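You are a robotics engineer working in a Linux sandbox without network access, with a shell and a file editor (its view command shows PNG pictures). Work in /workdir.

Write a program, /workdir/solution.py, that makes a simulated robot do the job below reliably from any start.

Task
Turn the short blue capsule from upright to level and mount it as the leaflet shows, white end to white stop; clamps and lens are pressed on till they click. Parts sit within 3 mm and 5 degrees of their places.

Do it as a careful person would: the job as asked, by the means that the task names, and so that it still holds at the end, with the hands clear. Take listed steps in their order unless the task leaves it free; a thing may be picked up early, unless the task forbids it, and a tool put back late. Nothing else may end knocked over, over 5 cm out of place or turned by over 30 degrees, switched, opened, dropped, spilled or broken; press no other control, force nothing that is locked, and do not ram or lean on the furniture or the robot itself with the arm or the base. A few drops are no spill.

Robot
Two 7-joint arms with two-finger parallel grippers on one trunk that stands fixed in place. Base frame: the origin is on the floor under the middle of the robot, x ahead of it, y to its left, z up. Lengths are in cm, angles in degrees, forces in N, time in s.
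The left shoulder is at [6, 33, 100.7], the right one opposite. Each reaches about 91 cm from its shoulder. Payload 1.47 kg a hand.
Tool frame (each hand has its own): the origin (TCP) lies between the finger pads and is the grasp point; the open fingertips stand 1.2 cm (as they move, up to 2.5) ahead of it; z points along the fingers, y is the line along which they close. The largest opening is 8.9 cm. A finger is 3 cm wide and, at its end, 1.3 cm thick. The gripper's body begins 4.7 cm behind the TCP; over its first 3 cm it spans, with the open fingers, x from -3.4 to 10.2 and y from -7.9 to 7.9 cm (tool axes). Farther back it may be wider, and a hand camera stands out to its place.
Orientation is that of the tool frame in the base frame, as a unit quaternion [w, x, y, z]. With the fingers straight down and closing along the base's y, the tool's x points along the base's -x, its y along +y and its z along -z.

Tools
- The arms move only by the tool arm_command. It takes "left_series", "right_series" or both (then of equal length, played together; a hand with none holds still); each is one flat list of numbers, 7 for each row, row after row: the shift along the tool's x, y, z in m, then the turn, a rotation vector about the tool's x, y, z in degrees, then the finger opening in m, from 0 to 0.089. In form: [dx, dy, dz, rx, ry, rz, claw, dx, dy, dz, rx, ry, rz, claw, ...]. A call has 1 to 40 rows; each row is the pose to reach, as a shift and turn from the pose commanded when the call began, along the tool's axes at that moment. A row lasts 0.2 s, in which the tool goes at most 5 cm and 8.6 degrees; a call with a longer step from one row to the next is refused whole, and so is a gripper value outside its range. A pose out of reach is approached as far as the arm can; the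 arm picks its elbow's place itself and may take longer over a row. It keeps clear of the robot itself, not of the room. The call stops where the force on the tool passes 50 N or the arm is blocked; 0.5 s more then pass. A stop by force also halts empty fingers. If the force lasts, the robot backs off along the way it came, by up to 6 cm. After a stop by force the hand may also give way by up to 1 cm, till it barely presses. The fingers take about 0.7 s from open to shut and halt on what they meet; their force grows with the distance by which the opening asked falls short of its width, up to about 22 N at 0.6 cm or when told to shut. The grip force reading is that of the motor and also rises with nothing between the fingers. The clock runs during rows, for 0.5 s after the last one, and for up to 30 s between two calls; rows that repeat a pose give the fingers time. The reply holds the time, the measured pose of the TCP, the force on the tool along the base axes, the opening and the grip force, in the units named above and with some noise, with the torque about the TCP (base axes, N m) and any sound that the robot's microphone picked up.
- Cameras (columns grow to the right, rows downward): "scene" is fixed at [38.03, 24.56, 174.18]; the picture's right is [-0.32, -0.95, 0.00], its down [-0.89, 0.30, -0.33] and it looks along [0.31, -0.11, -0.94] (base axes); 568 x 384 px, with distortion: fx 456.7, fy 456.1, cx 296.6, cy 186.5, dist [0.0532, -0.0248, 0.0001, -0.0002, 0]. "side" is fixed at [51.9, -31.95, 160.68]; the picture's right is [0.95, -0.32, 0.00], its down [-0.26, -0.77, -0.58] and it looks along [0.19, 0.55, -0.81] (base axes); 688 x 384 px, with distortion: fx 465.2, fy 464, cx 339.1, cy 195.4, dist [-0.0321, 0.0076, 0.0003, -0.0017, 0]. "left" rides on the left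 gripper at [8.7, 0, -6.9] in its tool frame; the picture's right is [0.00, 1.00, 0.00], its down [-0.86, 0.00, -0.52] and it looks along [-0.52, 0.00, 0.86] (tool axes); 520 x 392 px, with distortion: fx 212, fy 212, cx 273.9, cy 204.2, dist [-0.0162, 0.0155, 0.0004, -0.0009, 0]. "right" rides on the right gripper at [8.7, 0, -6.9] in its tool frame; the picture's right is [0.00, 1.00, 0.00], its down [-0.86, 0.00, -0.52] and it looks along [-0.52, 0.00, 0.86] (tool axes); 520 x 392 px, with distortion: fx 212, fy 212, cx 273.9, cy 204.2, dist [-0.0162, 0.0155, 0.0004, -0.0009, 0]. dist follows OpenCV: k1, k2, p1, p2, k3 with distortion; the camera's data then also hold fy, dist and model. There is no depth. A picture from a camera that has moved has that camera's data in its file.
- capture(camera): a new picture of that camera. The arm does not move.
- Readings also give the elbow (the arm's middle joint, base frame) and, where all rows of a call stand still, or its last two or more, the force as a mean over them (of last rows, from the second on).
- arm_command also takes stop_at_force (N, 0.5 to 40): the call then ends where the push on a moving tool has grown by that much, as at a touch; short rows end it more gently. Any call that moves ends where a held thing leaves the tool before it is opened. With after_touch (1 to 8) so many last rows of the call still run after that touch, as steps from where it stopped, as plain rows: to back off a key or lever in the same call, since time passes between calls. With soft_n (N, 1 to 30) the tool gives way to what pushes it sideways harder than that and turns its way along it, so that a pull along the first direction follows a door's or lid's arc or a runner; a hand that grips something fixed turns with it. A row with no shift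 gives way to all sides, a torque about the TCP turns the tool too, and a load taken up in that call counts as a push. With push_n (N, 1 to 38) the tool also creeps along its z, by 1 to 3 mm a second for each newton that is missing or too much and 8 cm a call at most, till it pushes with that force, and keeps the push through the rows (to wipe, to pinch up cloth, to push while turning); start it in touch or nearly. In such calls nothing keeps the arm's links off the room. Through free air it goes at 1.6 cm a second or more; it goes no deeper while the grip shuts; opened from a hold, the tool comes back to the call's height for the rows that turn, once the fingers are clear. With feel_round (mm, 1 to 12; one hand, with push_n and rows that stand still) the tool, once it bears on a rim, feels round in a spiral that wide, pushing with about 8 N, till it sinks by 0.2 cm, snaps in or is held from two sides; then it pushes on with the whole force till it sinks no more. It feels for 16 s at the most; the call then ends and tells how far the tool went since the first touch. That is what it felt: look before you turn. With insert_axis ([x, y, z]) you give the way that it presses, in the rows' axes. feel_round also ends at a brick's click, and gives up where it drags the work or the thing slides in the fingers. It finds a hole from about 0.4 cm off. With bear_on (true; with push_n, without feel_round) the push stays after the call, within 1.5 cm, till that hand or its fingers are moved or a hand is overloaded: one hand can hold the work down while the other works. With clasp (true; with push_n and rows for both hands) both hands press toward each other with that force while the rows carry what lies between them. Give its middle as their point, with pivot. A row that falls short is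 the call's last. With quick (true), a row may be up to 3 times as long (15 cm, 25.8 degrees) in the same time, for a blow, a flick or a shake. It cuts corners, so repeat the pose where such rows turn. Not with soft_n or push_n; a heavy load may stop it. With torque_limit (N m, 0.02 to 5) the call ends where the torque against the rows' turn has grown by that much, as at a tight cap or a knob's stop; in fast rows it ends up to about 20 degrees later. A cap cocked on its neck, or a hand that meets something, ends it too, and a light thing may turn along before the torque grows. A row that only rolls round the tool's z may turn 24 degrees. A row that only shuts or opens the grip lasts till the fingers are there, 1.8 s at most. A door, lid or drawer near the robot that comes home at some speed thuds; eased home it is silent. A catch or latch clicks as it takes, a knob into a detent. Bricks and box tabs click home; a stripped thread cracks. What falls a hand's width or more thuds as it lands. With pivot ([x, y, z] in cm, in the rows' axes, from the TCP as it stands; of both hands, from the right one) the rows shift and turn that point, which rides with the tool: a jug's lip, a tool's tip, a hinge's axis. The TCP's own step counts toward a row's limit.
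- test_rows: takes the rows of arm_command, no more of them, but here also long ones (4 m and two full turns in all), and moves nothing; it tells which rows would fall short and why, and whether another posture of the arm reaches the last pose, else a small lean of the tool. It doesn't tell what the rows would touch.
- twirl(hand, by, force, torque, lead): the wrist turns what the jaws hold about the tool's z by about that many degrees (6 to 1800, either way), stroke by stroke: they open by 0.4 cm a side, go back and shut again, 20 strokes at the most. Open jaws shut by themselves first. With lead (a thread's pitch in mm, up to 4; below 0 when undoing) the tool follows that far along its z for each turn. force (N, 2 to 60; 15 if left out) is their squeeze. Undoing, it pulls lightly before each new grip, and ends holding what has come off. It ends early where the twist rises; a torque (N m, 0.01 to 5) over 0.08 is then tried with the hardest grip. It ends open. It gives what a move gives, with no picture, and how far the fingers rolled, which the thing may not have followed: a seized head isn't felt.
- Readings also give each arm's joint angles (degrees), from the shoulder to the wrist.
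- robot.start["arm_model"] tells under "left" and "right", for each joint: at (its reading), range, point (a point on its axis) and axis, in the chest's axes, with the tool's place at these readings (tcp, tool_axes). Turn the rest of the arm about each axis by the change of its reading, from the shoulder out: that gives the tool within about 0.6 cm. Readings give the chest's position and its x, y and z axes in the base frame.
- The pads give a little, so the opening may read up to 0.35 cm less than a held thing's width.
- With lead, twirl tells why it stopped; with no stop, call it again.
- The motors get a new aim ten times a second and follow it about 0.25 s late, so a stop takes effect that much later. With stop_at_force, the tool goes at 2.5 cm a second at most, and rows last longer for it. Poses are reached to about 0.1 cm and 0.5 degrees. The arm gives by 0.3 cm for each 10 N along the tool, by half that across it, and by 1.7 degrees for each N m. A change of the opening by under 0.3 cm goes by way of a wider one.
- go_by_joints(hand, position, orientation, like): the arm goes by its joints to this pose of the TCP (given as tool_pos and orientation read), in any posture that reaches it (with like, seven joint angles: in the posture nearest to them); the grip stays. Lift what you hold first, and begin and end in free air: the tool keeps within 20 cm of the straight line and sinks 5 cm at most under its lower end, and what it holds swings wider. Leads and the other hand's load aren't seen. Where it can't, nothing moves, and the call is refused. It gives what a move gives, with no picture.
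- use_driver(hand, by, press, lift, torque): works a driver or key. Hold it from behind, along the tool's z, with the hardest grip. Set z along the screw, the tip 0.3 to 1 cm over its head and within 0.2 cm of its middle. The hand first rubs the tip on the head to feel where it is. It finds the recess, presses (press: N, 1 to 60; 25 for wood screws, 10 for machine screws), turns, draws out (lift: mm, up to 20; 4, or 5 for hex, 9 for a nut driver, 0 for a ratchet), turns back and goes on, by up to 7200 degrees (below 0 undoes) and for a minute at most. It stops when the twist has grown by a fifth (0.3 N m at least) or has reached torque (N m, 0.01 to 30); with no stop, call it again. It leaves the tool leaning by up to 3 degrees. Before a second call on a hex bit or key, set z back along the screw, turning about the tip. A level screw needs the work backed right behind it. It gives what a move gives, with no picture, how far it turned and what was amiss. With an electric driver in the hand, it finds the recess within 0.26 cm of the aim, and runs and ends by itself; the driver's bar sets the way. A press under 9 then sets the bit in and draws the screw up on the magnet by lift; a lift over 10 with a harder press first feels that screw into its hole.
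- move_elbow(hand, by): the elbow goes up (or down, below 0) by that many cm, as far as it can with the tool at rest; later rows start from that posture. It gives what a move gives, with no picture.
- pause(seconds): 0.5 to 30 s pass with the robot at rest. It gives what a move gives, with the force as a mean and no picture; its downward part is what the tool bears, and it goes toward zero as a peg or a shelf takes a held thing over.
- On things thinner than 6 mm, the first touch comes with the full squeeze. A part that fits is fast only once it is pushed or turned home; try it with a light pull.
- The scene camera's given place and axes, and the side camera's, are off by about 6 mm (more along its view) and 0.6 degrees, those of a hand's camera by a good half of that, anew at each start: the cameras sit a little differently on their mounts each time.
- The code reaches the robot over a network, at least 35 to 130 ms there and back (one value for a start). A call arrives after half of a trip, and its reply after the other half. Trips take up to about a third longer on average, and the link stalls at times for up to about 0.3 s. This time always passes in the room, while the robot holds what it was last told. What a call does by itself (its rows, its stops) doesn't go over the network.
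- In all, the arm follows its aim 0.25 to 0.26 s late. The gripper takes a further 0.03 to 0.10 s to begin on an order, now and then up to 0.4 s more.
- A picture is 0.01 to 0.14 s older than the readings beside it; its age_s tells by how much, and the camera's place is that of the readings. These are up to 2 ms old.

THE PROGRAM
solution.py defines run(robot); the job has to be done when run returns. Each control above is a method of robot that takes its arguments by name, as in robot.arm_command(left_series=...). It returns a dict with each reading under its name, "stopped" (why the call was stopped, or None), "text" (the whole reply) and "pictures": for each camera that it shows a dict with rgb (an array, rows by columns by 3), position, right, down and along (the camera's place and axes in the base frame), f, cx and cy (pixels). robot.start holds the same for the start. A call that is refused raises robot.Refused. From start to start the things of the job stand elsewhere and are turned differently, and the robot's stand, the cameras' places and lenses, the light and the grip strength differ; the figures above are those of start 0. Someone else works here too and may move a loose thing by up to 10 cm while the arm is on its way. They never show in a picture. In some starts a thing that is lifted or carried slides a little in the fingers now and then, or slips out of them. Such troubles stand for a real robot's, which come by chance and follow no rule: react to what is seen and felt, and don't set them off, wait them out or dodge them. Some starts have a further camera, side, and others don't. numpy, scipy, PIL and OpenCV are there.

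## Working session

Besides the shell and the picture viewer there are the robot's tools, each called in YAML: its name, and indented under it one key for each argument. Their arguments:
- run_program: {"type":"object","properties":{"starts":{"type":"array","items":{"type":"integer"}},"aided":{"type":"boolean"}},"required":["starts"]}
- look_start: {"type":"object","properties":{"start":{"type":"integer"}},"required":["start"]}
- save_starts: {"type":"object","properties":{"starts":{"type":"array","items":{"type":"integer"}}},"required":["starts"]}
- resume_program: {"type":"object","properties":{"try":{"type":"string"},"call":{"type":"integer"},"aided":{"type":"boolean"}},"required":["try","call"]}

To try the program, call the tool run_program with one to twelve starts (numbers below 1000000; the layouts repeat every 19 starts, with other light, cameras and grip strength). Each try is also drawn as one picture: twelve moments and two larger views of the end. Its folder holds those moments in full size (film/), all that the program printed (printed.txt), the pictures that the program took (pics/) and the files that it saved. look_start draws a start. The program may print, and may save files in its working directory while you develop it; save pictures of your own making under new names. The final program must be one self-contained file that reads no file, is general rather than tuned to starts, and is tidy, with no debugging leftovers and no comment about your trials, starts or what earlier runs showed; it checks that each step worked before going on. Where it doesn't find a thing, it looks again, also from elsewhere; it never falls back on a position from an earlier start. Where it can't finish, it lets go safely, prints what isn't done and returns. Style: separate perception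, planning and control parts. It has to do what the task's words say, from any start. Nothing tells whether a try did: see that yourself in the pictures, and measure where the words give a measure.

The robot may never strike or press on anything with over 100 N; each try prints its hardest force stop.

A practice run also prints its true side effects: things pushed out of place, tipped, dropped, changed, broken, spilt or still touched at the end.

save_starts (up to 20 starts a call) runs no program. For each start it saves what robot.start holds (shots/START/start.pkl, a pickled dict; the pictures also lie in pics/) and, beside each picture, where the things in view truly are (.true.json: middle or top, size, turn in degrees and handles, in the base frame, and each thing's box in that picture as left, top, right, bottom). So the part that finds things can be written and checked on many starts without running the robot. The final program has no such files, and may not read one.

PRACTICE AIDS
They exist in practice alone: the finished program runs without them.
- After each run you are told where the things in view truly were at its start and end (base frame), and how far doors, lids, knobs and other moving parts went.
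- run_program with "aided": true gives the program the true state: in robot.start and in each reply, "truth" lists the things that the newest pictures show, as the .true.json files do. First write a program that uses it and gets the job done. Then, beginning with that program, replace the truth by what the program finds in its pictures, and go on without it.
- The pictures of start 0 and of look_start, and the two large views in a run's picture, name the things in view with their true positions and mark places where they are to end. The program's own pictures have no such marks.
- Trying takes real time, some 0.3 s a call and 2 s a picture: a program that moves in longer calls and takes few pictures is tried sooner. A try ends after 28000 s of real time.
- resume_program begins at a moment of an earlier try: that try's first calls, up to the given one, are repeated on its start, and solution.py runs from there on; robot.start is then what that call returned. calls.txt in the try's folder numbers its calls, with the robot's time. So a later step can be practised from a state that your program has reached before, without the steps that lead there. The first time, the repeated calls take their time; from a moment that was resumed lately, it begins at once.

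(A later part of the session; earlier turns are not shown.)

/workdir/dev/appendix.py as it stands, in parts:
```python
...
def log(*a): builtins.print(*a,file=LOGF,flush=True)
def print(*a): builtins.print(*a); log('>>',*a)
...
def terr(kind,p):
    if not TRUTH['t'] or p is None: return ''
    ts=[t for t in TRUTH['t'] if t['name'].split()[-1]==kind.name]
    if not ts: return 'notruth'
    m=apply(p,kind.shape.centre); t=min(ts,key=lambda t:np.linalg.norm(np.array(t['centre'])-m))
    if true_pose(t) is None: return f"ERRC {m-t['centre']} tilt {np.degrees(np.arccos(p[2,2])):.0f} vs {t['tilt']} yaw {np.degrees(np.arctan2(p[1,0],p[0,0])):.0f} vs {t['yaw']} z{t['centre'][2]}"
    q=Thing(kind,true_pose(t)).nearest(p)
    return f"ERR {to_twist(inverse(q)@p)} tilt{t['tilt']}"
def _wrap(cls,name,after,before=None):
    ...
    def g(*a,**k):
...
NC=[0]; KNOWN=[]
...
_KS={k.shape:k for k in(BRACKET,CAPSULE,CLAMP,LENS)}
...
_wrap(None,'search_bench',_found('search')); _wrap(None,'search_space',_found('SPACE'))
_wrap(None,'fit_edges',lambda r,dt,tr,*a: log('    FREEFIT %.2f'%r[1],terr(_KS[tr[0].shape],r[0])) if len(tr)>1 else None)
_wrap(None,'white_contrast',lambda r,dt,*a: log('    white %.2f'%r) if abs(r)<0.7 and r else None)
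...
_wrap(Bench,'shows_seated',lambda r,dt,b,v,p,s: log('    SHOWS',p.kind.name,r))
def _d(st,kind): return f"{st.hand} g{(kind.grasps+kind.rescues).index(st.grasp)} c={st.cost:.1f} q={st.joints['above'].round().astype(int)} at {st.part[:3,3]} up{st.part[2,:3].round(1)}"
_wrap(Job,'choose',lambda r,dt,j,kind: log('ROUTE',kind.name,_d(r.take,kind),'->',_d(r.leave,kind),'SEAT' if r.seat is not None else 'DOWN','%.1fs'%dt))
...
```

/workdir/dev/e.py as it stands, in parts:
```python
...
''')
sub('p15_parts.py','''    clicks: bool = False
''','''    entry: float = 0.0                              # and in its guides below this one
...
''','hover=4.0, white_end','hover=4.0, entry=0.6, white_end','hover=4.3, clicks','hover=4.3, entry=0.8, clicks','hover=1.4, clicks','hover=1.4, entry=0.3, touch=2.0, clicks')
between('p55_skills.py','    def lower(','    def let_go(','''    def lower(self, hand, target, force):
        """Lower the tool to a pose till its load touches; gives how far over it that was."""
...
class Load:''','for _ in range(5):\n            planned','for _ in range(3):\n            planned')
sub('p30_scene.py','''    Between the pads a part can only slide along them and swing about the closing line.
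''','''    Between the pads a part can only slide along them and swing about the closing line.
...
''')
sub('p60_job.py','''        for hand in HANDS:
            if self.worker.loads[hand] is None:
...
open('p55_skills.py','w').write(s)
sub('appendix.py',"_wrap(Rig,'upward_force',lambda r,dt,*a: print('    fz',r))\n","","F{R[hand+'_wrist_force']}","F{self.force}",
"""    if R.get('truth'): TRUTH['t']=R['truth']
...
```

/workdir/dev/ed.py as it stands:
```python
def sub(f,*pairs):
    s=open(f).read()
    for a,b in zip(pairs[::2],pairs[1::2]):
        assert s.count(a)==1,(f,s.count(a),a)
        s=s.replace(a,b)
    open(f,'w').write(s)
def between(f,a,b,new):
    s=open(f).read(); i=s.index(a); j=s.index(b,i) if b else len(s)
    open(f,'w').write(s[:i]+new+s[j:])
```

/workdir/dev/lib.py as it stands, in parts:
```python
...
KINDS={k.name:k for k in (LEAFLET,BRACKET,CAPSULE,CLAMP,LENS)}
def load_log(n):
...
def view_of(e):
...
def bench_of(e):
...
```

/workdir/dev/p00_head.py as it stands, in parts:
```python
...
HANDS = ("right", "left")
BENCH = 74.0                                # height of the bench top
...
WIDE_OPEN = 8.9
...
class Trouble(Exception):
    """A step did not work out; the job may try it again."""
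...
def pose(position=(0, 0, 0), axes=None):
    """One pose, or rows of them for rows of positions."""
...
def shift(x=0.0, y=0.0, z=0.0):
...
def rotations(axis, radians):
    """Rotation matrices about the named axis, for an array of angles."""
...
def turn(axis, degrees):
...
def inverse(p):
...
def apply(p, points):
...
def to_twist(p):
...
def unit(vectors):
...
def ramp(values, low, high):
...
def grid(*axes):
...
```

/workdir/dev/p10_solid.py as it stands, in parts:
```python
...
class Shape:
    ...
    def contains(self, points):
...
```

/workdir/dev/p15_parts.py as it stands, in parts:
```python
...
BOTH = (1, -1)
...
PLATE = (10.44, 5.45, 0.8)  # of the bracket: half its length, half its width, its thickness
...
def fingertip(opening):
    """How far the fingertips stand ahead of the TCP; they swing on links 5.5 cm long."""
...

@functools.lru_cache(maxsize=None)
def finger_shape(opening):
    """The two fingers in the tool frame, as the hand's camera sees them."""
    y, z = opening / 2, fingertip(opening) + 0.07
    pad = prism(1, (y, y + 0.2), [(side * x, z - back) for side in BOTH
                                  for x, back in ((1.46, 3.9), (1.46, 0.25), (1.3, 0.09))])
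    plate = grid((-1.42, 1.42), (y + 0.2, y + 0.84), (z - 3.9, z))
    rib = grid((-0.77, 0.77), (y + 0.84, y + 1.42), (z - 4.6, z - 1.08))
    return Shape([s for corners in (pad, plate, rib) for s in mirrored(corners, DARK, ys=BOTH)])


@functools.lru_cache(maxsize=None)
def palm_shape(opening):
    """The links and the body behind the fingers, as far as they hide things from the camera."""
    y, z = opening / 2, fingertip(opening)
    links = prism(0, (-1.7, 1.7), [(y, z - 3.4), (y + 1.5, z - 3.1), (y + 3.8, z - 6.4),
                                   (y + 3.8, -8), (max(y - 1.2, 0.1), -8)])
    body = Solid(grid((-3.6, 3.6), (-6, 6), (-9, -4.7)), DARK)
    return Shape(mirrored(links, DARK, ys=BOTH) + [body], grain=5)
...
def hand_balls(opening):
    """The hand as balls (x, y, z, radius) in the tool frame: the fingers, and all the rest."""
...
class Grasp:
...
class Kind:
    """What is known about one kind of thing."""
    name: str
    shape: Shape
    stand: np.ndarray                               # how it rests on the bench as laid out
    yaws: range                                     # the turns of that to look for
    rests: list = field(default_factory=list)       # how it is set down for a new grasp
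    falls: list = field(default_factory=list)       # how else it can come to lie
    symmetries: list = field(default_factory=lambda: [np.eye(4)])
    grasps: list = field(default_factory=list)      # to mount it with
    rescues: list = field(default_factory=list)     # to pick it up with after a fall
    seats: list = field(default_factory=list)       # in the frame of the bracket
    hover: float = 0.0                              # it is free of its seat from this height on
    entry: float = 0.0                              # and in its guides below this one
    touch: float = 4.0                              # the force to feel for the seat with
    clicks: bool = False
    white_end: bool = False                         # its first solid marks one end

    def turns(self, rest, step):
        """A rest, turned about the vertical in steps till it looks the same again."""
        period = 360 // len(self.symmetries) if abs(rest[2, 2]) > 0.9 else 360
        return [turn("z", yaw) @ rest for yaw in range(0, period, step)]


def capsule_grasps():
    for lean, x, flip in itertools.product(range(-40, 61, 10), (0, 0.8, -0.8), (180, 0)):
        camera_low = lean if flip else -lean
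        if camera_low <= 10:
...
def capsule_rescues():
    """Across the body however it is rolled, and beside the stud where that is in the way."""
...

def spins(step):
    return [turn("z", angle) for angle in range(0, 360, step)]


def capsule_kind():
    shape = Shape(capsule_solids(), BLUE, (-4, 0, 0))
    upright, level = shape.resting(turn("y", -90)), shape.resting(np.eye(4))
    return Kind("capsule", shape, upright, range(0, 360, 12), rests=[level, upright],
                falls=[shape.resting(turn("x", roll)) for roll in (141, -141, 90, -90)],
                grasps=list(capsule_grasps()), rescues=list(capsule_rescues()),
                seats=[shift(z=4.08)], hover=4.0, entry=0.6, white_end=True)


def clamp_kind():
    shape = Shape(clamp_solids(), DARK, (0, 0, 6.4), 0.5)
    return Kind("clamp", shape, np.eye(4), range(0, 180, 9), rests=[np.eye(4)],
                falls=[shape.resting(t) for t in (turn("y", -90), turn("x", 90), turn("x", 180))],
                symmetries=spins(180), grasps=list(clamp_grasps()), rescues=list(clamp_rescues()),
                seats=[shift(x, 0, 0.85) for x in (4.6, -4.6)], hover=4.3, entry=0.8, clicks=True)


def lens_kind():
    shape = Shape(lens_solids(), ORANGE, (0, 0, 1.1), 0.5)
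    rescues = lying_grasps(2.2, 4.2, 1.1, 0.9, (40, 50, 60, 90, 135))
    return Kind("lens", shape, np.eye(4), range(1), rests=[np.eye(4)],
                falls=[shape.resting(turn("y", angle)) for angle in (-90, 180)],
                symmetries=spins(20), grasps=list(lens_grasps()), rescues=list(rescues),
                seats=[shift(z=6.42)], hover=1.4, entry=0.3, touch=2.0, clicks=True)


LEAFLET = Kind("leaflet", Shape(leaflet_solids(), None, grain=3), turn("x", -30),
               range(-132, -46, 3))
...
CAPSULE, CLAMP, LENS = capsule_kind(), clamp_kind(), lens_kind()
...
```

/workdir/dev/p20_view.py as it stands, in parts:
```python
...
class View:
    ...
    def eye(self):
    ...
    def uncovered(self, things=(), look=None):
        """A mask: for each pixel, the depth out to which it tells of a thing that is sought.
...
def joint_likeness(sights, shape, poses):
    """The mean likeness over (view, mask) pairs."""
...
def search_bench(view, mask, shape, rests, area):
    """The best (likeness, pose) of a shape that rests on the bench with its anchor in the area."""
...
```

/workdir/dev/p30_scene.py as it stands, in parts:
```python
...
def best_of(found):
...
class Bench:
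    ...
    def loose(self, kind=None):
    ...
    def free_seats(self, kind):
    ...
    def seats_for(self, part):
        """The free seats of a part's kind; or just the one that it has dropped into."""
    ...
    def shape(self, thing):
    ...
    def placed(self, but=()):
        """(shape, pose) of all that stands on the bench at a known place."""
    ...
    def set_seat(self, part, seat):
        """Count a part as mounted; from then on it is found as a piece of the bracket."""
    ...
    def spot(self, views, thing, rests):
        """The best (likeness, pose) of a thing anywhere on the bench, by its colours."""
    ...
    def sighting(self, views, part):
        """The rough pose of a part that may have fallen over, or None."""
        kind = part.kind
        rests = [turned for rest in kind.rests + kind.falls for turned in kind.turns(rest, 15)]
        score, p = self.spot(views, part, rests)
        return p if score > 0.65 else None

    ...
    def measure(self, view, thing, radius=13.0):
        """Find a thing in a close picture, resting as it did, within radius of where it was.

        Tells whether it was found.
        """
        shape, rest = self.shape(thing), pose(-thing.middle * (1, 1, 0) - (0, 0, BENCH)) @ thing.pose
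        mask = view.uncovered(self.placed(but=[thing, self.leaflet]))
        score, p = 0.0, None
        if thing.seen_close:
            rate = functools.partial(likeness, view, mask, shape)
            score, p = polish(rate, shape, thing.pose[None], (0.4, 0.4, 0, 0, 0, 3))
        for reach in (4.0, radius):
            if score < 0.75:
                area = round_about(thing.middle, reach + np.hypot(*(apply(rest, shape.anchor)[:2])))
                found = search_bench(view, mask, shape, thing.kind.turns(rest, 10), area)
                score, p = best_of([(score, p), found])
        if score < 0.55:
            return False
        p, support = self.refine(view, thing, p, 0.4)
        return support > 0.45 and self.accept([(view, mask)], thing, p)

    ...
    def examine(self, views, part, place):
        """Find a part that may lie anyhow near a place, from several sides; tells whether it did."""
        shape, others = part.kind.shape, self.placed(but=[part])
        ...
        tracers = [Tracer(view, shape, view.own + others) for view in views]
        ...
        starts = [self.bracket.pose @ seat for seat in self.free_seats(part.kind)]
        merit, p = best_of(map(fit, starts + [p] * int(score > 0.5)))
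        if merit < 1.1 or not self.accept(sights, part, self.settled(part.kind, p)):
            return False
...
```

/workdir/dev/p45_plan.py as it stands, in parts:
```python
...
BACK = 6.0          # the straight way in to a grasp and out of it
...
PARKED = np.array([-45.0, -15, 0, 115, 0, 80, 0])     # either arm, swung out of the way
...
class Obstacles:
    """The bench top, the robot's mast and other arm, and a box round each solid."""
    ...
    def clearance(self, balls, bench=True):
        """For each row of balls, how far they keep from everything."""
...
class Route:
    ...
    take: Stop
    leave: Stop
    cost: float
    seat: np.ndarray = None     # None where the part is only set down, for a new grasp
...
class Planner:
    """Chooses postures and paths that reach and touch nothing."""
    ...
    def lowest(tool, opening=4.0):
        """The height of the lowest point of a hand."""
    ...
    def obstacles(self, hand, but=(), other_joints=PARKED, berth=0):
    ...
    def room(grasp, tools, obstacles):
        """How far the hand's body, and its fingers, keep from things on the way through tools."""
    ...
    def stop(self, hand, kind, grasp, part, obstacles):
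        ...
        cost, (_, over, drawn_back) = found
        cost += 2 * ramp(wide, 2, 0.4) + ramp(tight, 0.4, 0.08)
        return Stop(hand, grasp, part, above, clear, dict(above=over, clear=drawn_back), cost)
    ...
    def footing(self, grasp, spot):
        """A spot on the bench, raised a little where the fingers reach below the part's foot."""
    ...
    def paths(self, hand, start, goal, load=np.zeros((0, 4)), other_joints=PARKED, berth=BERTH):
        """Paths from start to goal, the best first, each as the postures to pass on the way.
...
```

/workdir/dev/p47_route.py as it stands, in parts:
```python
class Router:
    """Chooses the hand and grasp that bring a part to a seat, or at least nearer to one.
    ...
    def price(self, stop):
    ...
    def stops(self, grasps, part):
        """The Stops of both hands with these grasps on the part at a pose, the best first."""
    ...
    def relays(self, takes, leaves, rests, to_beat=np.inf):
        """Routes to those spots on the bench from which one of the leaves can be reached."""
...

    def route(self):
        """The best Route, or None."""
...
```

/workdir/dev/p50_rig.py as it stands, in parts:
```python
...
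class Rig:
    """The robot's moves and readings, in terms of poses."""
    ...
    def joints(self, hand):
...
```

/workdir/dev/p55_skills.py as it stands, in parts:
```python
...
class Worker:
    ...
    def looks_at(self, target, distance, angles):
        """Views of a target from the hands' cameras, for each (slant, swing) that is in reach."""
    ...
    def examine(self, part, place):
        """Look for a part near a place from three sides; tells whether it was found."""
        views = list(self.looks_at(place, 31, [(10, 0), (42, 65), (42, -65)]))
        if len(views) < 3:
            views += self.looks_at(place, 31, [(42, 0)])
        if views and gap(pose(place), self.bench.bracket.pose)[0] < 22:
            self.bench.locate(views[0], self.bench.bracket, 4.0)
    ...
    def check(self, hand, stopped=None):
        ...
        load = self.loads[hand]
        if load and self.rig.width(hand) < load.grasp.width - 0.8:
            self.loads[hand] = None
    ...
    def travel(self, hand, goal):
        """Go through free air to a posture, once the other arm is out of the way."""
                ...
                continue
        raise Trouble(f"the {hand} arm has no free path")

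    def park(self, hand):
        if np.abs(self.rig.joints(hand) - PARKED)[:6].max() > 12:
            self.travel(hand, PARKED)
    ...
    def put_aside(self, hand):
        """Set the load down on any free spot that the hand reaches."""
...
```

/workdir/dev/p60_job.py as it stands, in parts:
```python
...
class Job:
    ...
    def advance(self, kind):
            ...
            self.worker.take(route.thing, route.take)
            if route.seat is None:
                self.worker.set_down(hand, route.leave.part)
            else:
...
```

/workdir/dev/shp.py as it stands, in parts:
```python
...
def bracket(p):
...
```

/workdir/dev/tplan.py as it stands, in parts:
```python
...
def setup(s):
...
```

```bash
cd /workdir/dev; cat tfall.py; cat tplan.py; ls /workdir/shots | tr '\n' ' '
```

```text
a=__import__('sys').argv; src=open('tplan.py').read().split("if __name__")[0]; exec(src)
rng=np.random.default_rng(int(a[1]))
for n in range(int(a[2])):
    s=rng.integers(19); d,b=setup(s); P=Planner(d,b)
    k=rng.choice([0,1,1,3]); th=b.parts[k]; kind=th.kind
    for p in b.parts[:k]: b.set_seat(p,b.free_seats(p.kind)[0])
    f=rng.integers(len(kind.falls))
    while 1:
        X=pose(np.r_[th.middle[:2]+rng.uniform(-9,9,2),74])@turn('z',rng.uniform(0,360))@kind.falls[f]
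        pts=apply(X,kind.shape.skin)
        if pts[:,0].min()>51 and Obstacles(b.placed([th]),()).clearance(np.c_[pts,np.zeros(len(pts))][None],False)[0]>0.3: break
    th.pose=X; out=[]; t0=time.time()
    for it in range(4):
        r=Router(P,th,collections.Counter()).route()
        if r is None: out.append('FAIL'); break
        out.append(f"{r.take.hand[0]}g{(kind.grasps+kind.rescues).index(r.take.grasp)} c{r.cost:.1f} "+('SEAT' if r.seat is not None else f'up{r.leave.part[2,:3].round(1)}'))
        if r.seat is not None: break
        th.pose=shift(z=BENCH-apply(r.leave.part,kind.shape.corners)[:,2].min())@r.leave.part
    print(s,kind.name,'fall',f,X[:2,3].round(),'yaw%.0f'%to_twist(X@inverse(kind.falls[f]))[5],' ; '.join(out),'%.0fs'%(time.time()-t0),flush=True)
exec(open('lib.py').read())
LF={0:(92,8,-85),1:(94,-14,-80),2:(76.5,13,-92),3:(87,-1.5,-81),4:(86,1,-86),5:(81,3,-98),6:(91,4,-90),7:(83,7.5,-83),8:(96,-16.5,-78),9:(90,-16.5,-98),10:(86,-7.5,-80),11:(89.5,-7,-75),12:(90,4,-99),13:(77.6,-7.3,-99),14:(93.5,2,-99),15:(87,-10,-97),16:(86.5,-12,-90),17:(88,6,-97),18:(84.5,-7,-88)}
def setup(s):
    d=pickle.load(open(f'../shots/{s}/start.pkl','rb')); b=Bench(); T=truth_of(s)
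    for t in T:
        for th in b.things:
            if th.pose is None and th.kind.name==t['name'].split()[-1]: th.pose=true_pose(t); break
    x,y,a=LF[s]; b.leaflet.pose=shift(x,y,74)@turn('z',a)@LEAFLET.stand
    return d,b
def desc(st,kind):
    c=st.part@st.grasp.tool
    return f"{st.hand[0]} g{(kind.grasps+kind.rescues).index(st.grasp)} w{st.grasp.width} gc{st.grasp.cost:.1f} tilt{np.degrees(np.arccos(-c[2,2])):.0f} c={st.cost:.1f} q={st.joints['above'].round().astype(int)}"
def play(d,b,tag):
    P=Planner(d,b); q={h:PARKED for h in HANDS}
    for th in(b.bracket,b.parts[0]):
        t0=time.time(); h,j=P.lookout(apply(th.pose,th.kind.shape.corners.mean(0)),27,45 if th.kind is CAPSULE else 20); print(tag,' look',h,P.arms[h].tool(j)[:3,3],j.round(),len(P.paths(h,PARKED,j)[0]),'%.1fs'%(time.time()-t0))
    for kind in(CAPSULE,CLAMP,CLAMP,LENS):
        for it in range(3):
            t0=time.time()
            try:
                r=cheapest(Router(P,p,collections.Counter()).route() for p in b.loose(kind)); t1=time.time(); h=r.take.hand; o=q[HANDS[1-HANDS.index(h)]]
                p1=P.paths(h,q[h],r.take.joints['clear'],np.zeros((0,4)),o); keep=r.thing.pose; r.thing.pose=None
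                load=np.c_[apply(inverse(r.take.grasp.tool),kind.shape.skin[::8]),np.full(len(kind.shape.skin[::8]),0.3)]
                p2=P.paths(h,r.take.joints['above'],r.leave.joints['above'],load,o)
                if not p1 or not p2: raise Trouble(f'path {len(p1)} {len(p2)} '+desc(r.take,kind)+desc(r.leave,kind))
                p1,p2=p1[0],p2[0]
            except Trouble as e: print(tag,'  FAIL',kind.name,e); return False
            print(tag,' ',kind.name,desc(r.take,kind),'->',desc(r.leave,kind),'SEAT' if r.seat is not None else f'DOWN {to_twist(r.leave.part)[[0,1,5]]}',len(p1),len(p2),f'{t1-t0:.1f}s {time.time()-t1:.1f}s')
            if r.seat is not None: b.set_seat(r.thing,r.seat); break
            r.thing.pose=r.leave.part
    return True
if __name__=='__main__':
  for s in range(int(sys.argv[1]),int(sys.argv[2])):
    d,b=setup(s); play(d,b,s)
0 1 10 11 12 13 14 15 16 17 18 2 3 4 5 6 7 8 9 
```

```bash
cd /workdir/dev; python - <<'E'
exec(open('ed.py').read())
between('p47_route.py','    def route(self):',None,'''    def routes(self, takes):
        """Routes from these Stops to a seat, or to a spot from which one grasp leads there."""
        bench, thing, kind = self.planner.bench, self.thing, self.kind
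        seats = [(seat, stop) for seat in bench.seats_for(thing)
                 for stop in self.stops(kind.grasps, bench.bracket.pose @ seat)]
        routes = [Route(thing, take, leave, self.price(take) + self.price(leave), seat)
                  for take in takes for seat, leave in seats
                  if take.hand == leave.hand and take.grasp is leave.grasp]
        leaves = sorted((stop for _, stop in seats), key=self.price)
        to_beat = min((route.cost for route in routes), default=np.inf)
        return routes + self.relays(takes, leaves, kind.rests, to_beat)

    def detours(self, takes):
        """Routes that only lay a part down in the open, a handier way round."""
        kind, leaves = self.kind, {}
        for place, turned in itertools.product(self.places[:1], kind.turns(kind.rests[-1], 90)):
            for hand, grasp in itertools.product(HANDS, kind.rescues):
                stop = self.stop(hand, grasp, self.planner.footing(grasp, pose(place) @ turned))
                leaves[hand, grasp] = stop or leaves.get((hand, grasp))
        return self.relays(takes, sorted(filter(None, leaves.values()), key=self.price), kind.falls)

    def first_free(self, routes):
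        """The cheapest of these Routes that an arm has a path to, or None."""
        return next((route for route in sorted(routes, key=lambda route: route.cost)[:12]
                     if self.planner.paths(route.take.hand, PARKED, route.take.joints["clear"])),
                    None)

    def route(self):
        """The best Route, or None."""
        thing, kind = self.thing, self.kind
        route = not thing.fallen and self.first_free(self.routes(self.stops(kind.grasps, thing.pose)))
        if not route:
            takes = self.stops(kind.grasps + kind.rescues, thing.pose)
            route = self.first_free(self.routes(takes)) or self.first_free(self.detours(takes))
        return route
''')
sub('p45_plan.py','cost += 2 * ramp(wide, 2, 0.4) + ramp(tight, 0.4, 0.08)','cost += 3 * ramp(cost, 3, 6) + 2 * ramp(wide, 2, 0.4) + ramp(tight, 0.4, 0.08)')
sub('p55_skills.py','''        raise Trouble(f"the {hand} arm has no free path")
''','''        if goal is PARKED or self.is_parked(hand):
            raise Trouble(f"the {hand} arm has no free path")
        self.travel(hand, PARKED)
        self.travel(hand, goal)

    def is_parked(self, hand):
        return np.abs(self.rig.joints(hand) - PARKED)[:6].max() < 12
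''','if np.abs(self.rig.joints(hand) - PARKED)[:6].max() > 12:','if not self.is_parked(hand):')
E
cat > tnear.py <<'E'
a=__import__('sys').argv; src=open('tplan.py').read().split("if __name__")[0]; exec(src)
def case(seed):
    rng=np.random.default_rng(seed)
    s=rng.integers(19); d,b=setup(s); P=Planner(d,b)
    k=rng.choice([0,1,2,3]); th=b.parts[k]; kind=th.kind
    for p in b.parts[:k]: b.set_seat(p,b.free_seats(p.kind)[0])
    R=kind.rests[:1]+kind.falls; f=rng.choice({0:[0,0,1,2],3:[0,1,1,1,1,2]}.get(k,[0,1,1,1,1,2,3]))
    while 1:
        lift=0.8*(k==3 and rng.random()<0.3)
        loc=pose(np.r_[rng.uniform(-20,20),rng.uniform(-14,14),lift])@turn('z',rng.uniform(0,360))@R[f]
        pts=apply(loc,kind.shape.skin)
        if lift and not (np.abs(apply(loc,kind.shape.centre)[:2])<np.array(PLATE[:2])-0.3).all(): continue
        if not lift and ((np.abs(pts[:,:2])<PLATE[:2]).all(1)&(pts[:,2]<0.8)).any(): continue
        X=b.bracket.pose@loc; pts=apply(X,kind.shape.skin)
        c=Obstacles(b.placed([th]),()).clearance(np.c_[pts,np.zeros(len(pts))][pts[:,2]>74.1+lift][None],False)[0]
        if pts[:,0].min()>51 and 0.02<c<(0.5 if rng.random()<0.5 else 2): break
    th.pose=X
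    return s,d,b,P,th,f,loc
if __name__=='__main__':
  for seed in range(int(a[1]),int(a[2])):
    s,d,b,P,th,f,loc=case(seed); kind=th.kind; out=[]; t0=time.time()
    for it in range(4):
        r=Router(P,th,collections.Counter()).route()
        if not r: out.append('FAIL takes=%d'%len(Router(P,th,collections.Counter()).stops(kind.grasps+kind.rescues,th.pose))); break
        out.append(f"{r.take.hand[0]}g{(kind.grasps+kind.rescues).index(r.take.grasp)} c{r.cost:.1f} "+('SEAT' if r.seat is not None else f'up{r.leave.part[2,:3].round(1)}'))
        if r.seat is not None or np.allclose(r.leave.part[2,:3],kind.rests[0][2,:3]): break
        th.pose=shift(z=BENCH-apply(r.leave.part,kind.shape.corners)[:,2].min())@r.leave.part
    print(seed,s,kind.name,'rest',f,apply(loc,kind.shape.centre).round(1),'yaw%.0f'%to_twist(loc@inverse((kind.rests[:1]+kind.falls)[f]))[5],' ; '.join(out),'%.0fs'%(time.time()-t0),flush=True)
E
export OMP_NUM_THREADS=1 OPENBLAS_NUM_THREADS=1; (timeout 560 python tnear.py 0 40 > n0.txt 2>&1 &  timeout 560 python tnear.py 40 80 > n1.txt 2>&1; wait); cat n0.txt n1.txt
```

```text
0 16 clamp rest 1 [-0.6 10.9  0.8] yaw-24 rg38 c12.4 up[0. 0. 1.] 2s
1 8 clamp rest 2 [-3.9 -8.3  3.9] yaw94 rg51 c7.3 up[0. 0. 1.] 1s
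2 15 clamp rest 0 [ 3.7 10.1  3.5] yaw158 rg1 c1.5 SEAT 2s
3 15 capsule rest 0 [-11.3   9.2   2.6] yaw-123 rg3 c6.2 up[0. 0. 1.] 2s
4 13 lens rest 2 [-4.7  6.7  1.1] yaw15 FAIL takes=0 9s
5 12 lens rest 0 [-2.5 -8.3  1.1] yaw117 rg2 c0.9 SEAT 5s
6 8 clamp rest 1 [  7.2 -10.6   0.8] yaw19 FAIL takes=0 3s
7 17 clamp rest 1 [15.2  0.3  0.8] yaw-55 rg28 c7.0 up[1. 0. 0.] ; rg11 c7.9 up[0. 0. 1.] 6s
8 13 clamp rest 1 [-16.2  -3.8   0.8] yaw166 FAIL takes=0 4s
9 8 lens rest 2 [-8.8  7.9  1.1] yaw-4 FAIL takes=2 10s
10 14 lens rest 1 [3.6 6.6 1.1] yaw31 FAIL takes=0 10s
11 2 capsule rest 2 [-16.4  -9.2   2.4] yaw9 rg115 c6.2 up[1. 0. 0.] ; rg17 c0.9 SEAT 6s
12 11 clamp rest 3 [15.9 10.   3.5] yaw1 lg30 c7.9 up[1. 0. 0.] ; rg11 c5.9 up[0. 0. 1.] 9s
13 17 lens rest 1 [1.2 4.3 1.9] yaw58 FAIL takes=0 13s
14 2 lens rest 1 [ -1.5 -12.1   1.1] yaw83 FAIL takes=0 10s
15 17 clamp rest 1 [15.6 -3.1  0.8] yaw83 rg40 c8.4 up[0. 0. 1.] 3s
16 10 clamp rest 2 [12.1 -9.8  3.9] yaw-9 lg57 c7.7 up[0. 1. 0.] ; rg48 c7.2 up[0. 0. 1.] 5s
17 14 lens rest 0 [-4.  -8.3  1.1] yaw129 rg1 c0.9 SEAT 5s
18 16 clamp rest 1 [ -1.  -10.6   0.8] yaw113 FAIL takes=0 3s
19 11 clamp rest 1 [-11.3  12.6   0.8] yaw-143 FAIL takes=0 4s
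20 16 clamp rest 1 [ -6.8 -11.5   0.8] yaw168 FAIL takes=0 3s
21 5 lens rest 1 [-9.8  7.3  1.1] yaw-38 FAIL takes=0 7s
22 14 clamp rest 1 [19.5  9.8  0.8] yaw-59 FAIL takes=0 4s
23 0 clamp rest 1 [14.1 -8.4  0.8] yaw78 lg40 c8.7 up[0. 0. 1.] 2s
24 7 clamp rest 2 [ 2.8 10.5  3.9] yaw31 rg51 c6.8 up[0. 0. 1.] 1s
25 9 capsule rest 2 [-16.6  -2.5   2.4] yaw119 rg117 c7.9 up[1. 0. 0.] ; rg15 c2.7 SEAT 3s
26 16 clamp rest 1 [-17.3   6.    0.8] yaw-67 FAIL takes=0 3s
27 0 clamp rest 1 [16.3 -5.6  0.8] yaw128 lg11 c6.8 up[0. 0. 1.] 1s
28 12 lens rest 1 [12.6 13.7  1.1] yaw87 FAIL takes=0 7s
29 17 capsule rest 1 [ -3.1 -13.2   2.4] yaw-17 rg165 c13.0 up[1. 0. 0.] ; rg30 c5.4 up[0. 0. 1.] 4s
30 2 capsule rest 2 [18.4 -1.2  2.4] yaw165 FAIL takes=4 12s
31 10 lens rest 1 [-1.  -6.7  1.1] yaw82 FAIL takes=0 8s
32 16 capsule rest 2 [12.5 12.9  2.4] yaw58 rg105 c6.5 up[1. 0. 0.] ; lg30 c0.8 SEAT 4s
33 16 clamp rest 1 [13.7  7.4  0.8] yaw-175 rg11 c5.9 up[0. 0. 1.] 2s
34 1 capsule rest 0 [ 0.8 13.   2.6] yaw-32 rg16 c0.0 SEAT 2s
35 1 clamp rest 2 [7.  9.3 3.9] yaw170 rg51 c5.4 up[0. 0. 1.] 2s
36 7 capsule rest 0 [15.8 -2.7  2.6] yaw-114 rg34 c3.9 SEAT 2s
37 3 clamp rest 1 [-15.2  -1.2   0.8] yaw138 lg28 c7.0 up[1. 0. 0.] ; lg11 c6.0 up[0. 0. 1.] 5s
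38 4 clamp rest 1 [-11.3   9.3   0.8] yaw-172 FAIL takes=0 3s
39 18 clamp rest 1 [-14.6  -5.4   0.8] yaw-151 rg25 c7.6 up[1. 0. 0.] ; lg11 c6.8 up[0. 0. 1.] 5s
40 10 clamp rest 0 [16.9 -0.7  3.5] yaw122 lg4 c6.9 up[0. 0. 1.] 1s
41 12 lens rest 1 [ 0.7 -7.9  1.1] yaw83 rg4 c6.9 up[0. 0. 1.] 6s
42 1 lens rest 1 [12.9 -1.6  1.1] yaw82 FAIL takes=0 8s
43 9 clamp rest 1 [17.8  2.6  0.8] yaw-21 FAIL takes=0 4s
44 12 capsule rest 2 [-3.8 13.1  2.4] yaw58 rg113 c9.1 up[ 0.  -0.6 -0.8] ; rg115 c6.7 up[1. 0. 0.] ; rg15 c1.5 SEAT 19s
45 17 clamp rest 2 [-1.2  8.7  3.9] yaw-49 lg51 c6.2 up[0. 0. 1.] 1s
46 9 lens rest 1 [-0.   8.3  1.1] yaw20 FAIL takes=0 8s
47 1 clamp rest 1 [  2.  -10.9   0.8] yaw-88 FAIL takes=0 4s
48 2 clamp rest 1 [15.2 -2.2  0.8] yaw33 lg28 c8.0 up[1. 0. 0.] ; rg11 c6.0 up[0. 0. 1.] 8s
49 0 clamp rest 2 [-13.    7.4   3.9] yaw-172 rg51 c5.4 up[0. 0. 1.] 2s
50 14 lens rest 1 [-3.9 -6.6  1.1] yaw-5 FAIL takes=0 11s
51 7 lens rest 2 [-11.5  -2.5   1.1] yaw-20 FAIL takes=2 15s
52 18 clamp rest 1 [  0.8 -13.8   0.8] yaw-162 rg28 c7.2 up[1. 0. 0.] ; lg11 c6.9 up[0. 0. 1.] 8s
53 14 capsule rest 1 [15.6  8.5  2.4] yaw-179 lg158 c8.7 up[1. 0. 0.] ; rg15 c2.1 SEAT 4s
54 5 capsule rest 0 [-16.3  -8.1   2.6] yaw-7 rg28 c0.9 SEAT 2s
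55 18 lens rest 1 [19.9  0.8  1.1] yaw-173 FAIL takes=0 7s
56 6 clamp rest 1 [16.2 -4.2  0.8] yaw73 lg36 c8.7 up[1. 0. 0.] ; rg11 c6.0 up[0. 0. 1.] 5s
57 1 clamp rest 2 [-6.5 -8.7  3.9] yaw174 rg51 c7.3 up[0. 0. 1.] 1s
58 9 clamp rest 1 [14.   7.   0.8] yaw20 FAIL takes=0 3s
59 14 clamp rest 2 [-6.9 -7.8  3.9] yaw-161 lg51 c5.4 up[0. 0. 1.] 2s
60 3 clamp rest 1 [ -2.7 -10.9   0.8] yaw106 rg24 c7.9 up[1. 0. 0.] ; lg11 c6.2 up[0. 0. 1.] 5s
61 8 clamp rest 2 [-15.6  -2.5   3.9] yaw-78 rg57 c6.7 up[0. 1. 0.] ; lg48 c5.2 up[0. 0. 1.] 5s
62 8 clamp rest 1 [-11.4  -5.4   0.8] yaw43 FAIL takes=0 3s
63 8 clamp rest 3 [-13.1  -3.7   3.5] yaw104 FAIL takes=0 3s
64 9 lens rest 2 [12.3  0.2  1.1] yaw176 FAIL takes=0 7s
65 3 capsule rest 1 [-12.2 -11.3   2.4] yaw92 rg158 c7.0 up[1. 0. 0.] ; rg15 c1.9 SEAT 2s
66 17 lens rest 1 [9.6 8.4 1.1] yaw140 FAIL takes=0 8s
67 14 clamp rest 1 [12.7  9.9  0.8] yaw-11 FAIL takes=0 4s
68 9 clamp rest 1 [  7.7 -10.4   0.8] yaw-171 FAIL takes=0 3s
69 1 clamp rest 1 [ 2.  10.2  0.8] yaw-170 rg40 c8.5 up[0. 0. 1.] 4s
70 12 clamp rest 1 [12.3 -9.1  0.8] yaw-130 rg28 c8.3 up[1. 0. 0.] ; lg20 c7.2 up[0. 0. 1.] 5s
71 18 clamp rest 1 [  3.6 -10.    0.8] yaw-82 FAIL takes=0 4s
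72 18 lens rest 1 [4.1 6.9 1.1] yaw29 FAIL takes=0 7s
73 15 clamp rest 2 [-16.9  12.8   3.9] yaw-179 FAIL takes=0 3s
74 3 lens rest 1 [-9.7 -4.   1.9] yaw141 FAIL takes=0 9s
75 12 capsule rest 0 [18.4 -0.2  2.6] yaw-127 rg27 c7.0 up[0. 0. 1.] 2s
76 10 lens rest 1 [-12.9  -0.9   1.1] yaw169 rg21 c8.9 up[1. 0. 0.] ; lg14 c7.4 up[0. 0. 1.] 12s
77 1 lens rest 1 [-6.6 -5.1  1.9] yaw140 FAIL takes=0 8s
78 13 clamp rest 1 [0.7 9.4 0.8] yaw134 rg24 c11.9 up[1. 0. 0.] ; rg11 c7.1 up[0. 0. 1.] 5s
79 2 lens rest 2 [12.4  3.2  1.1] yaw-69 FAIL takes=2 8s
```

```bash
cd /workdir/dev; python - <<'E'
exec(open('ed.py').read())
sub('p15_parts.py','''    seats: list = field(default_factory=list)       # in the frame of the bracket
''','''    pinches: list = field(default_factory=list)     # (point, direction, width) of opposite faces
    seats: list = field(default_factory=list)       # in the frame of the bracket
''','''def spins(step):''','''@functools.lru_cache(maxsize=None)
def plucks(kind, down):
    """Narrow grasps from above for tight spots, the surest first; down is in the part's frame."""
    grasps = []
    for point, across, width in kind.pinches:
        slope, opening = np.dot(across, down), min(width + 1.2, WIDE_OPEN)
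        ahead = unit(down - slope * np.array(across))
        frame = pose(point, np.c_[np.cross(across, ahead), across, ahead])
        fingers = np.r_[hand_balls(opening)[0], hand_balls(width)[0]][:, :3]
        for lean, aside, depth in grid(range(-40, 41, 20), (0, 0.9, -0.9), (0.9, 0.55, 0.15)):
            tool = frame @ turn("y", lean) @ shift(aside, 0, depth - fingertip(width))
            cost = (lean / 40) ** 2 + abs(aside) + 3 * abs(slope) + 0.5 / depth + 1 / width
            if abs(slope) < 0.6 and not kind.shape.contains(apply(tool, fingers)).any():
                grasps += [Grasp(tool @ flip, width, opening, cost) for flip in spins(180)]
    return sorted(grasps, key=lambda grasp: grasp.cost)


def spins(step):''',
'''    return Kind("capsule", shape''','''    pinches = [((x, 0, 0), across, np.ptp(shape.solids[0].corners @ across)) for x in (0, 3, -3)
               for across in rotations("x", np.radians(range(0, 180, 20)))[:, 1]]
    return Kind("capsule", shape''','rescues=list(capsule_rescues()),\n','rescues=list(capsule_rescues()), pinches=pinches,\n',
'''    return Kind("clamp", shape''','''    x, y, z = np.eye(3)
    pinches = [((0, 0, 0.7), y, 7.8), ((0, 0, 2.5), y, 7.8), ((0, 0, 4.2), y, 7.8),
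               ((0, 0, 6.6), y, 2.8), ((0, 0, 6.27), z, 1.6), ((0, 0, 6.3), x, 1.6)]
    for side, height in grid(BOTH, (0.6, 2.2)):
        pinches += [((0, 3.72 * side, height), y, 0.4), ((0, 3.72 * side, 2 * height), x, 1.6)]
    return Kind("clamp", shape''','''                seats=[shift(x, 0, 0.85) for x in (4.6, -4.6)], hover=4.3, entry=0.8, clicks=True)''',
'''                pinches=pinches, seats=[shift(4.6 * end, 0, 0.85) for end in BOTH],
                hover=4.3, entry=0.8, clicks=True)''',
'''    return Kind("lens", shape''','''    pinches = [((0, 0, 1), across, 2.2) for across in [(0, 0, 1)] + [s[1, :3] for s in spins(30)[:6]]]
    return Kind("lens", shape''','''                seats=[shift(z=6.42)], hover''','''                pinches=pinches, seats=[shift(z=6.42)], hover''')
sub('p45_plan.py','''    leave: Stop
''','''    leave: Stop                 # None where any free spot will do
''')
sub('p47_route.py','''    def first_free(self''','''    def extractions(self):
        """Routes that only get a part out of a tight spot."""
        part = self.thing.pose
        stops = (self.planner.stop(hand, self.kind, grasp, part, self.obstacles[hand])
                 for grasp in plucks(self.kind, tuple(-part[2, :3].round(2))) for hand in HANDS)
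        return [Route(self.thing, stop, None, self.price(stop))
                for stop in itertools.islice(filter(None, stops), 20)]

    def first_free(self''','''        return route
''','''        return route or self.first_free(self.extractions())
''')
sub('p60_job.py','''            if route.seat is None:
''','''            if route.leave is None:
                self.worker.put_aside(hand)
            elif route.seat is None:
''')
sub('p55_skills.py','''        if load and self.rig.width(hand) < load.grasp.width - 0.8:''','''        if load and (self.rig.width(hand) < load.grasp.width - 0.8 or "left the" in str(stopped)):''')
sub('appendix.py','''def _d(st,kind): return f"{st.hand} g{(kind.grasps+kind.rescues).index(st.grasp)} c''','''def _gi(g,kind): return (kind.grasps+kind.rescues).index(g) if g in kind.grasps+kind.rescues else f'PLUCK w{g.width:.1f} gc{g.cost:.1f}'
def _d(st,kind): return st and f"{st.hand} g{_gi(st.grasp,kind)} c''','np.arccos(p[2,2])','np.arccos(np.clip(p[2,2],-1,1))')
sub('tnear.py','''        out.append(f"{r.take.hand[0]}g''','''        if r.leave is None: out.append(f"PLUCK w{r.take.grasp.width:.1f} gc{r.take.grasp.cost:.1f} c{r.take.cost:.1f}"); break
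        out.append(f"{r.take.hand[0]}g''','for seed in range(int(a[1]),int(a[2])):','for seed in (range(int(a[1]),int(a[2])) if len(a)==3 else map(int,a[1:])):')
E
export OMP_NUM_THREADS=1 OPENBLAS_NUM_THREADS=1; (timeout 560 python tnear.py $(grep FAIL n0.txt | cut -d' ' -f1) > n2.txt 2>&1 &  timeout 560 python tnear.py $(grep FAIL n1.txt | cut -d' ' -f1) > n3.txt 2>&1; wait); cat n2.txt n3.txt
```

```text
4 13 lens rest 2 [-4.7  6.7  1.1] yaw15 PLUCK w2.2 gc3.8 c3.4 19s
6 8 clamp rest 1 [  7.2 -10.6   0.8] yaw19 PLUCK w0.4 gc3.4 c0.9 6s
8 13 clamp rest 1 [-16.2  -3.8   0.8] yaw166 PLUCK w1.6 gc2.4 c0.8 5s
9 8 lens rest 2 [-8.8  7.9  1.1] yaw-4 PLUCK w2.2 gc3.3 c0.2 26s
10 14 lens rest 1 [3.6 6.6 1.1] yaw31 PLUCK w2.2 gc4.0 c1.0 14s
13 17 lens rest 1 [1.2 4.3 1.9] yaw58 FAIL takes=0 21s
14 2 lens rest 1 [ -1.5 -12.1   1.1] yaw83 PLUCK w2.2 gc4.9 c1.8 13s
18 16 clamp rest 1 [ -1.  -10.6   0.8] yaw113 PLUCK w1.6 gc1.5 c0.8 8s
19 11 clamp rest 1 [-11.3  12.6   0.8] yaw-143 PLUCK w1.6 gc4.2 c0.9 8s
20 16 clamp rest 1 [ -6.8 -11.5   0.8] yaw168 PLUCK w1.6 gc4.2 c1.4 12s
21 5 lens rest 1 [-9.8  7.3  1.1] yaw-38 PLUCK w2.2 gc4.7 c1.7 13s
22 14 clamp rest 1 [19.5  9.8  0.8] yaw-59 FAIL takes=0 9s
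26 16 clamp rest 1 [-17.3   6.    0.8] yaw-67 PLUCK w0.4 gc7.7 c0.4 8s
28 12 lens rest 1 [12.6 13.7  1.1] yaw87 FAIL takes=0 11s
30 2 capsule rest 2 [18.4 -1.2  2.4] yaw165 PLUCK w5.5 gc0.8 c0.0 18s
31 10 lens rest 1 [-1.  -6.7  1.1] yaw82 PLUCK w2.2 gc1.9 c2.7 12s
38 4 clamp rest 1 [-11.3   9.3   0.8] yaw-172 PLUCK w1.6 gc4.2 c3.8 10s
42 1 lens rest 1 [12.9 -1.6  1.1] yaw82 PLUCK w2.2 gc1.4 c0.0 12s
43 9 clamp rest 1 [17.8  2.6  0.8] yaw-21 FAIL takes=0 9s
46 9 lens rest 1 [-0.   8.3  1.1] yaw20 PLUCK w2.2 gc2.5 c0.1 11s
47 1 clamp rest 1 [  2.  -10.9   0.8] yaw-88 PLUCK w7.8 gc4.6 c0.4 10s
50 14 lens rest 1 [-3.9 -6.6  1.1] yaw-5 PLUCK w2.2 gc2.3 c0.9 16s
51 7 lens rest 2 [-11.5  -2.5   1.1] yaw-20 PLUCK w2.2 gc4.0 c0.1 22s
55 18 lens rest 1 [19.9  0.8  1.1] yaw-173 PLUCK w2.2 gc3.3 c1.1 13s
58 9 clamp rest 1 [14.   7.   0.8] yaw20 PLUCK w0.4 gc7.7 c2.2 10s
62 8 clamp rest 1 [-11.4  -5.4   0.8] yaw43 FAIL takes=0 10s
63 8 clamp rest 3 [-13.1  -3.7   3.5] yaw104 PLUCK w1.6 gc3.4 c2.6 26s
64 9 lens rest 2 [12.3  0.2  1.1] yaw176 FAIL takes=0 19s
66 17 lens rest 1 [9.6 8.4 1.1] yaw140 FAIL takes=0 12s
67 14 clamp rest 1 [12.7  9.9  0.8] yaw-11 PLUCK w2.8 gc5.6 c1.9 10s
68 9 clamp rest 1 [  7.7 -10.4   0.8] yaw-171 PLUCK w0.4 gc7.7 c0.5 9s
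71 18 clamp rest 1 [  3.6 -10.    0.8] yaw-82 PLUCK w0.4 gc6.1 c3.7 10s
72 18 lens rest 1 [4.1 6.9 1.1] yaw29 PLUCK w2.2 gc4.0 c0.5 13s
73 15 clamp rest 2 [-16.9  12.8   3.9] yaw-179 PLUCK w1.6 gc3.1 c0.0 8s
74 3 lens rest 1 [-9.7 -4.   1.9] yaw141 PLUCK w2.2 gc2.3 c0.2 15s
77 1 lens rest 1 [-6.6 -5.1  1.9] yaw140 FAIL takes=0 17s
79 2 lens rest 2 [12.4  3.2  1.1] yaw-69 PLUCK w2.2 gc2.3 c0.0 12s
```

```bash
cd /workdir/dev; cat > t3.py <<'E'
a=__import__('sys').argv; exec(open('tnear.py').read().split("if __name__=='__main__':\n  for seed")[0])
for seed in map(int,a[1:]):
    s,d,b,P,th,f,loc=case(seed); part=th.pose; kind=th.kind; cnt=collections.Counter(); best=-9
    for h in HANDS:
        ob=P.obstacles(h,[th])
        for g in plucks(kind,tuple(-part[2,:3].round(2))):
            c=part@g.tool
            if P.lowest(c,g.width)<BENCH: cnt['low']+=1; continue
            wide,tight=P.room(g,(shift(z=9)@c,c,c@shift(z=-BACK),shift(z=5)@c@shift(z=-BACK)),ob)
            k='wide' if wide<=0.4 else 'tight' if tight<=0.08 else 'arm'
            if tight>0.08: best=max(best,wide)
            cnt[k]+=1
    print(seed,s,kind.name,th.middle,'leaflet dist %.1f'%Obstacles([(LEAFLET.shape,b.leaflet.pose)],()).clearance(np.r_[th.middle,0][None,None],False)[0],dict(cnt),'best wide %.2f'%best)
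E
export OMP_NUM_THREADS=1 OPENBLAS_NUM_THREADS=1; python t3.py 13 22 28 43 62 64 66 77
```

```text
13 17 lens [75.21 -1.98 75.9 ] leaflet dist 11.9 {'wide': 546, 'low': 160, 'tight': 14} best wide -9.00
22 14 clamp [88.55  2.66 74.8 ] leaflet dist 5.1 {'low': 876, 'wide': 220, 'arm': 176, 'tight': 88} best wide 3.98
28 12 lens [ 91.29 -16.85  75.1 ] leaflet dist 3.1 {'wide': 232, 'low': 488} best wide -9.00
43 9 clamp [87.68 -1.39 74.8 ] leaflet dist 4.5 {'low': 876, 'tight': 60, 'wide': 278, 'arm': 146} best wide 3.91
62 8 clamp [ 85.85 -11.18  74.8 ] leaflet dist 8.9 {'low': 876, 'tight': 80, 'arm': 154, 'wide': 250} best wide 3.72
64 9 lens [83.85 -6.05 75.1 ] leaflet dist 7.6 {'arm': 70, 'wide': 576, 'low': 384, 'tight': 50} best wide 2.79
66 17 lens [82.54 -7.78 75.1 ] leaflet dist 3.9 {'wide': 142, 'arm': 64, 'low': 488, 'tight': 26} best wide 1.28
77 1 lens [ 77.41 -10.36  75.9 ] leaflet dist 15.8 {'wide': 506, 'tight': 50, 'low': 160, 'arm': 4} best wide 1.29
```

```bash
cd /workdir/dev; python - <<'E'
exec(open('ed.py').read())
sub('p15_parts.py','grid(range(-40, 41, 20), (0, 0.9','grid(range(-60, 61, 20), (0, 0.9',
'''        return [turn("z", yaw) @ rest for yaw in range(0, period, step)]
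''','''        return [turn("z", yaw) @ rest for yaw in range(0, period, step)]

    def attitudes(self, step):
        """All the ways that it can lie on the bench, turned in steps."""
        return [turned for rest in self.rests + self.falls for turned in self.turns(rest, step)]
''')
sub('p30_scene.py','''        kind = part.kind
        rests = [turned for rest in kind.rests + kind.falls for turned in kind.turns(rest, 15)]
        score, p = self.spot(views, part, rests)
''','''        score, p = self.spot(views, part, part.kind.attitudes(15))
''','''        score, p = 0.0, None
        if thing.seen_close:
''','''        # The lens is nearly a ball: only a close fit of its outline tells how it lies.
        rests, enough = ([rest], 0.78) if thing.kind is LENS else (thing.kind.turns(rest, 10), 0.45)
        score, p = 0.0, None
        if thing.seen_close:
''','''                found = search_bench(view, mask, shape, thing.kind.turns(rest, 10), area)
                score, p = best_of([(score, p), found])
''','''                score, p = best_of([(score, p), search_bench(view, mask, shape, rests, area)])
''','return support > 0.45 and self.accept','return support > enough and self.accept',
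'''        merit, p = best_of(map(fit, starts + [p] * int(score > 0.5)))
''','''        if score > 0.5:
            attitudes = LENS.attitudes(20) if part.kind is LENS else []
            starts += [p] + [pose(apply(p, shape.centre) - apply(a, shape.centre)) @ a for a in attitudes]
        merit, p = best_of(map(fit, starts))
''')
sub('p55_skills.py','''        views = list(self.looks_at(place, 31, [(10, 0), (42, 65), (42, -65)]))
        if len(views) < 3:
            views += self.looks_at(place, 31, [(42, 0)])
''','''        distance = 24 if part.kind is LENS else 31
        views = list(self.looks_at(place, distance, [(10, 0), (42, 65), (42, -65)]))
        if len(views) < 3:
            views += self.looks_at(place, distance, [(42, 0)])
''')
sub('appendix.py',"""log('    FREEFIT %.2f'%r[1],terr(_KS[tr[0].shape],r[0])) if len(tr)>1 else None""","""log('    FREEFIT %.2f'%r[1],terr(_KS[tr[0].shape],r[0])) if len(tr)>1 and r[1]>(0.7 if tr[0].shape is LENS.shape else 0.35) else None""")
E
cat > drop.py <<'E'

# ---- injected drops ----
import random
RND=random.SystemRandom(); BUDGET=dict(capsule=1,clamp=3,lens=2); W=[]
_wrap(Worker,'__init__',lambda r,dt,self,robot: W.append(self))
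_rc=Rig.call
def _dropcall(self,hand,aim,control,/,**k):
    ld=W[0].loads[hand] if W else None
    if ld and self.claws[hand]==0 and self.width(hand)>0.3 and not BUSY and BUDGET[ld.thing.kind.name]>0 and 'push_n' not in k and k.get('stop_at_force',6)==6:
        kind=ld.thing.kind; p=self.tool(hand)@ld.grip; low=apply(p,kind.shape.corners)[:,2].min()-BENCH
        over=np.linalg.norm((p[:3,3]-W[0].bench.bracket.pose[:3,3])[:2])<7
        if low>(7.7 if kind is LENS else 4.5) and RND.random()<((0.5 if kind is CAPSULE else 0.3) if over else 0.06):
            BUSY.append(1); BUDGET[kind.name]-=1; log('>> INJECT',kind.name,p[:3,3],'low %.1f'%low,'over' if over else '')
            a=RND.uniform(0,6.28); v=self.tool(hand)[:3,:3].T@np.array([np.cos(a),np.sin(a),0])*(RND.choice([0,0.4,1.0]) if low>9.5 else 0)/100
            o=min(ld.grasp.width+1.5,8.9)/100; rows=[]
            for s,c in zip((1,2,3,4,4,3,2,1,0,0),(0,o,o,o,o,o,0,0,0,0)): rows+=[*(v*s),0,0,0,c]
            self.readings.update(self.robot.arm_command(**{hand+'_series':list(map(float,rows))})); NC[0]+=1
            self.robot.pause(seconds=2); NC[0]+=1
            BUSY.pop()
    return _rc(self,hand,aim,control,**k)
BUSY=[]; Rig.call=_dropcall
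E
cat > t4.py <<'E'
exec(open('/workdir/dev/lib.py').read())
L=load_log(sys.argv[1]); kind=KINDS[sys.argv[2]]
_fe=fit_edges
def fit_edges(tr,st,*a):
    r=_fe(tr,st,*a)
    if len(tr)>1: R.append((r[1],r[0]))
    return r
for i in map(int,sys.argv[3:]):
    views=[view_of(L[j]) for j in range(i,i+3)]; b=bench_of(L[i+2]); R=[]
    t=[t for t in L[i]['truth'] if kind.name in t['name']][0]
    part=b.loose(kind)[0]; t0=time.time(); ok=b.examine(views,part,np.array(t['centre']))
    print(ok,t['tilt'],t['yaw'],part.middle-t['centre'],part.pose[:3,2],'%.0fs'%(time.time()-t0))
    for s,p in sorted(R,key=lambda r:-r[0])[:8]: print('   %.2f'%s,p[:3,2],'%.2f'%joint_likeness([(v,v.uncovered()) for v in views],kind.shape,p[None])[0])
E
export OMP_NUM_THREADS=1 OPENBLAS_NUM_THREADS=1; python t4.py 25_9 lens 53 76 81
```

```text
True 0 88.0 [-0.02  0.15  0.  ] [-0.  0. -1.] 7s
   0.76 [-0.   -0.02  1.  ] 0.88
   0.76 [ 0.01 -0.01 -1.  ] 0.90
   0.74 [ 0.15  0.99 -0.03] 0.82
   0.73 [-0.14  0.99 -0.04] 0.76
   0.69 [0.76 0.65 0.  ] 0.82
   0.67 [ 0.49  0.87 -0.01] 0.80
   0.64 [ 1.   -0.    0.04] 0.81
   0.64 [ 0.27  0.55 -0.79] 0.92
True 90 -37.0 [0.01 0.07 0.  ] [-0.68 -0.73  0.  ] 7s
   0.80 [-0.68 -0.73 -0.07] 0.92
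   0.75 [-0.53 -0.85  0.03] 0.88
   0.63 [-0.  0.  1.] 0.84
   0.61 [-0.29 -0.96  0.01] 0.83
   0.58 [-0.93  0.38 -0.02] 0.78
   0.56 [-0.77  0.63 -0.04] 0.73
   0.53 [-0.92 -0.39 -0.02] 0.82
   0.52 [-0.   -0.01 -1.  ] 0.88
True 90 -37.0 [-0.02  0.18  0.  ] [-0.69 -0.72  0.  ] 9s
   0.81 [-0.69 -0.72 -0.08] 0.86
   0.77 [-0.54 -0.84 -0.01] 0.85
   0.73 [-0.    0.02  1.  ] 0.84
   0.70 [ 0.01 -0.02 -1.  ] 0.86
   0.63 [-0.28 -0.96  0.  ] 0.84
   0.62 [-0.76  0.64 -0.04] 0.78
   0.61 [-0.59  0.81 -0.02] 0.80
   0.60 [ 0.77 -0.63  0.02] 0.82
```

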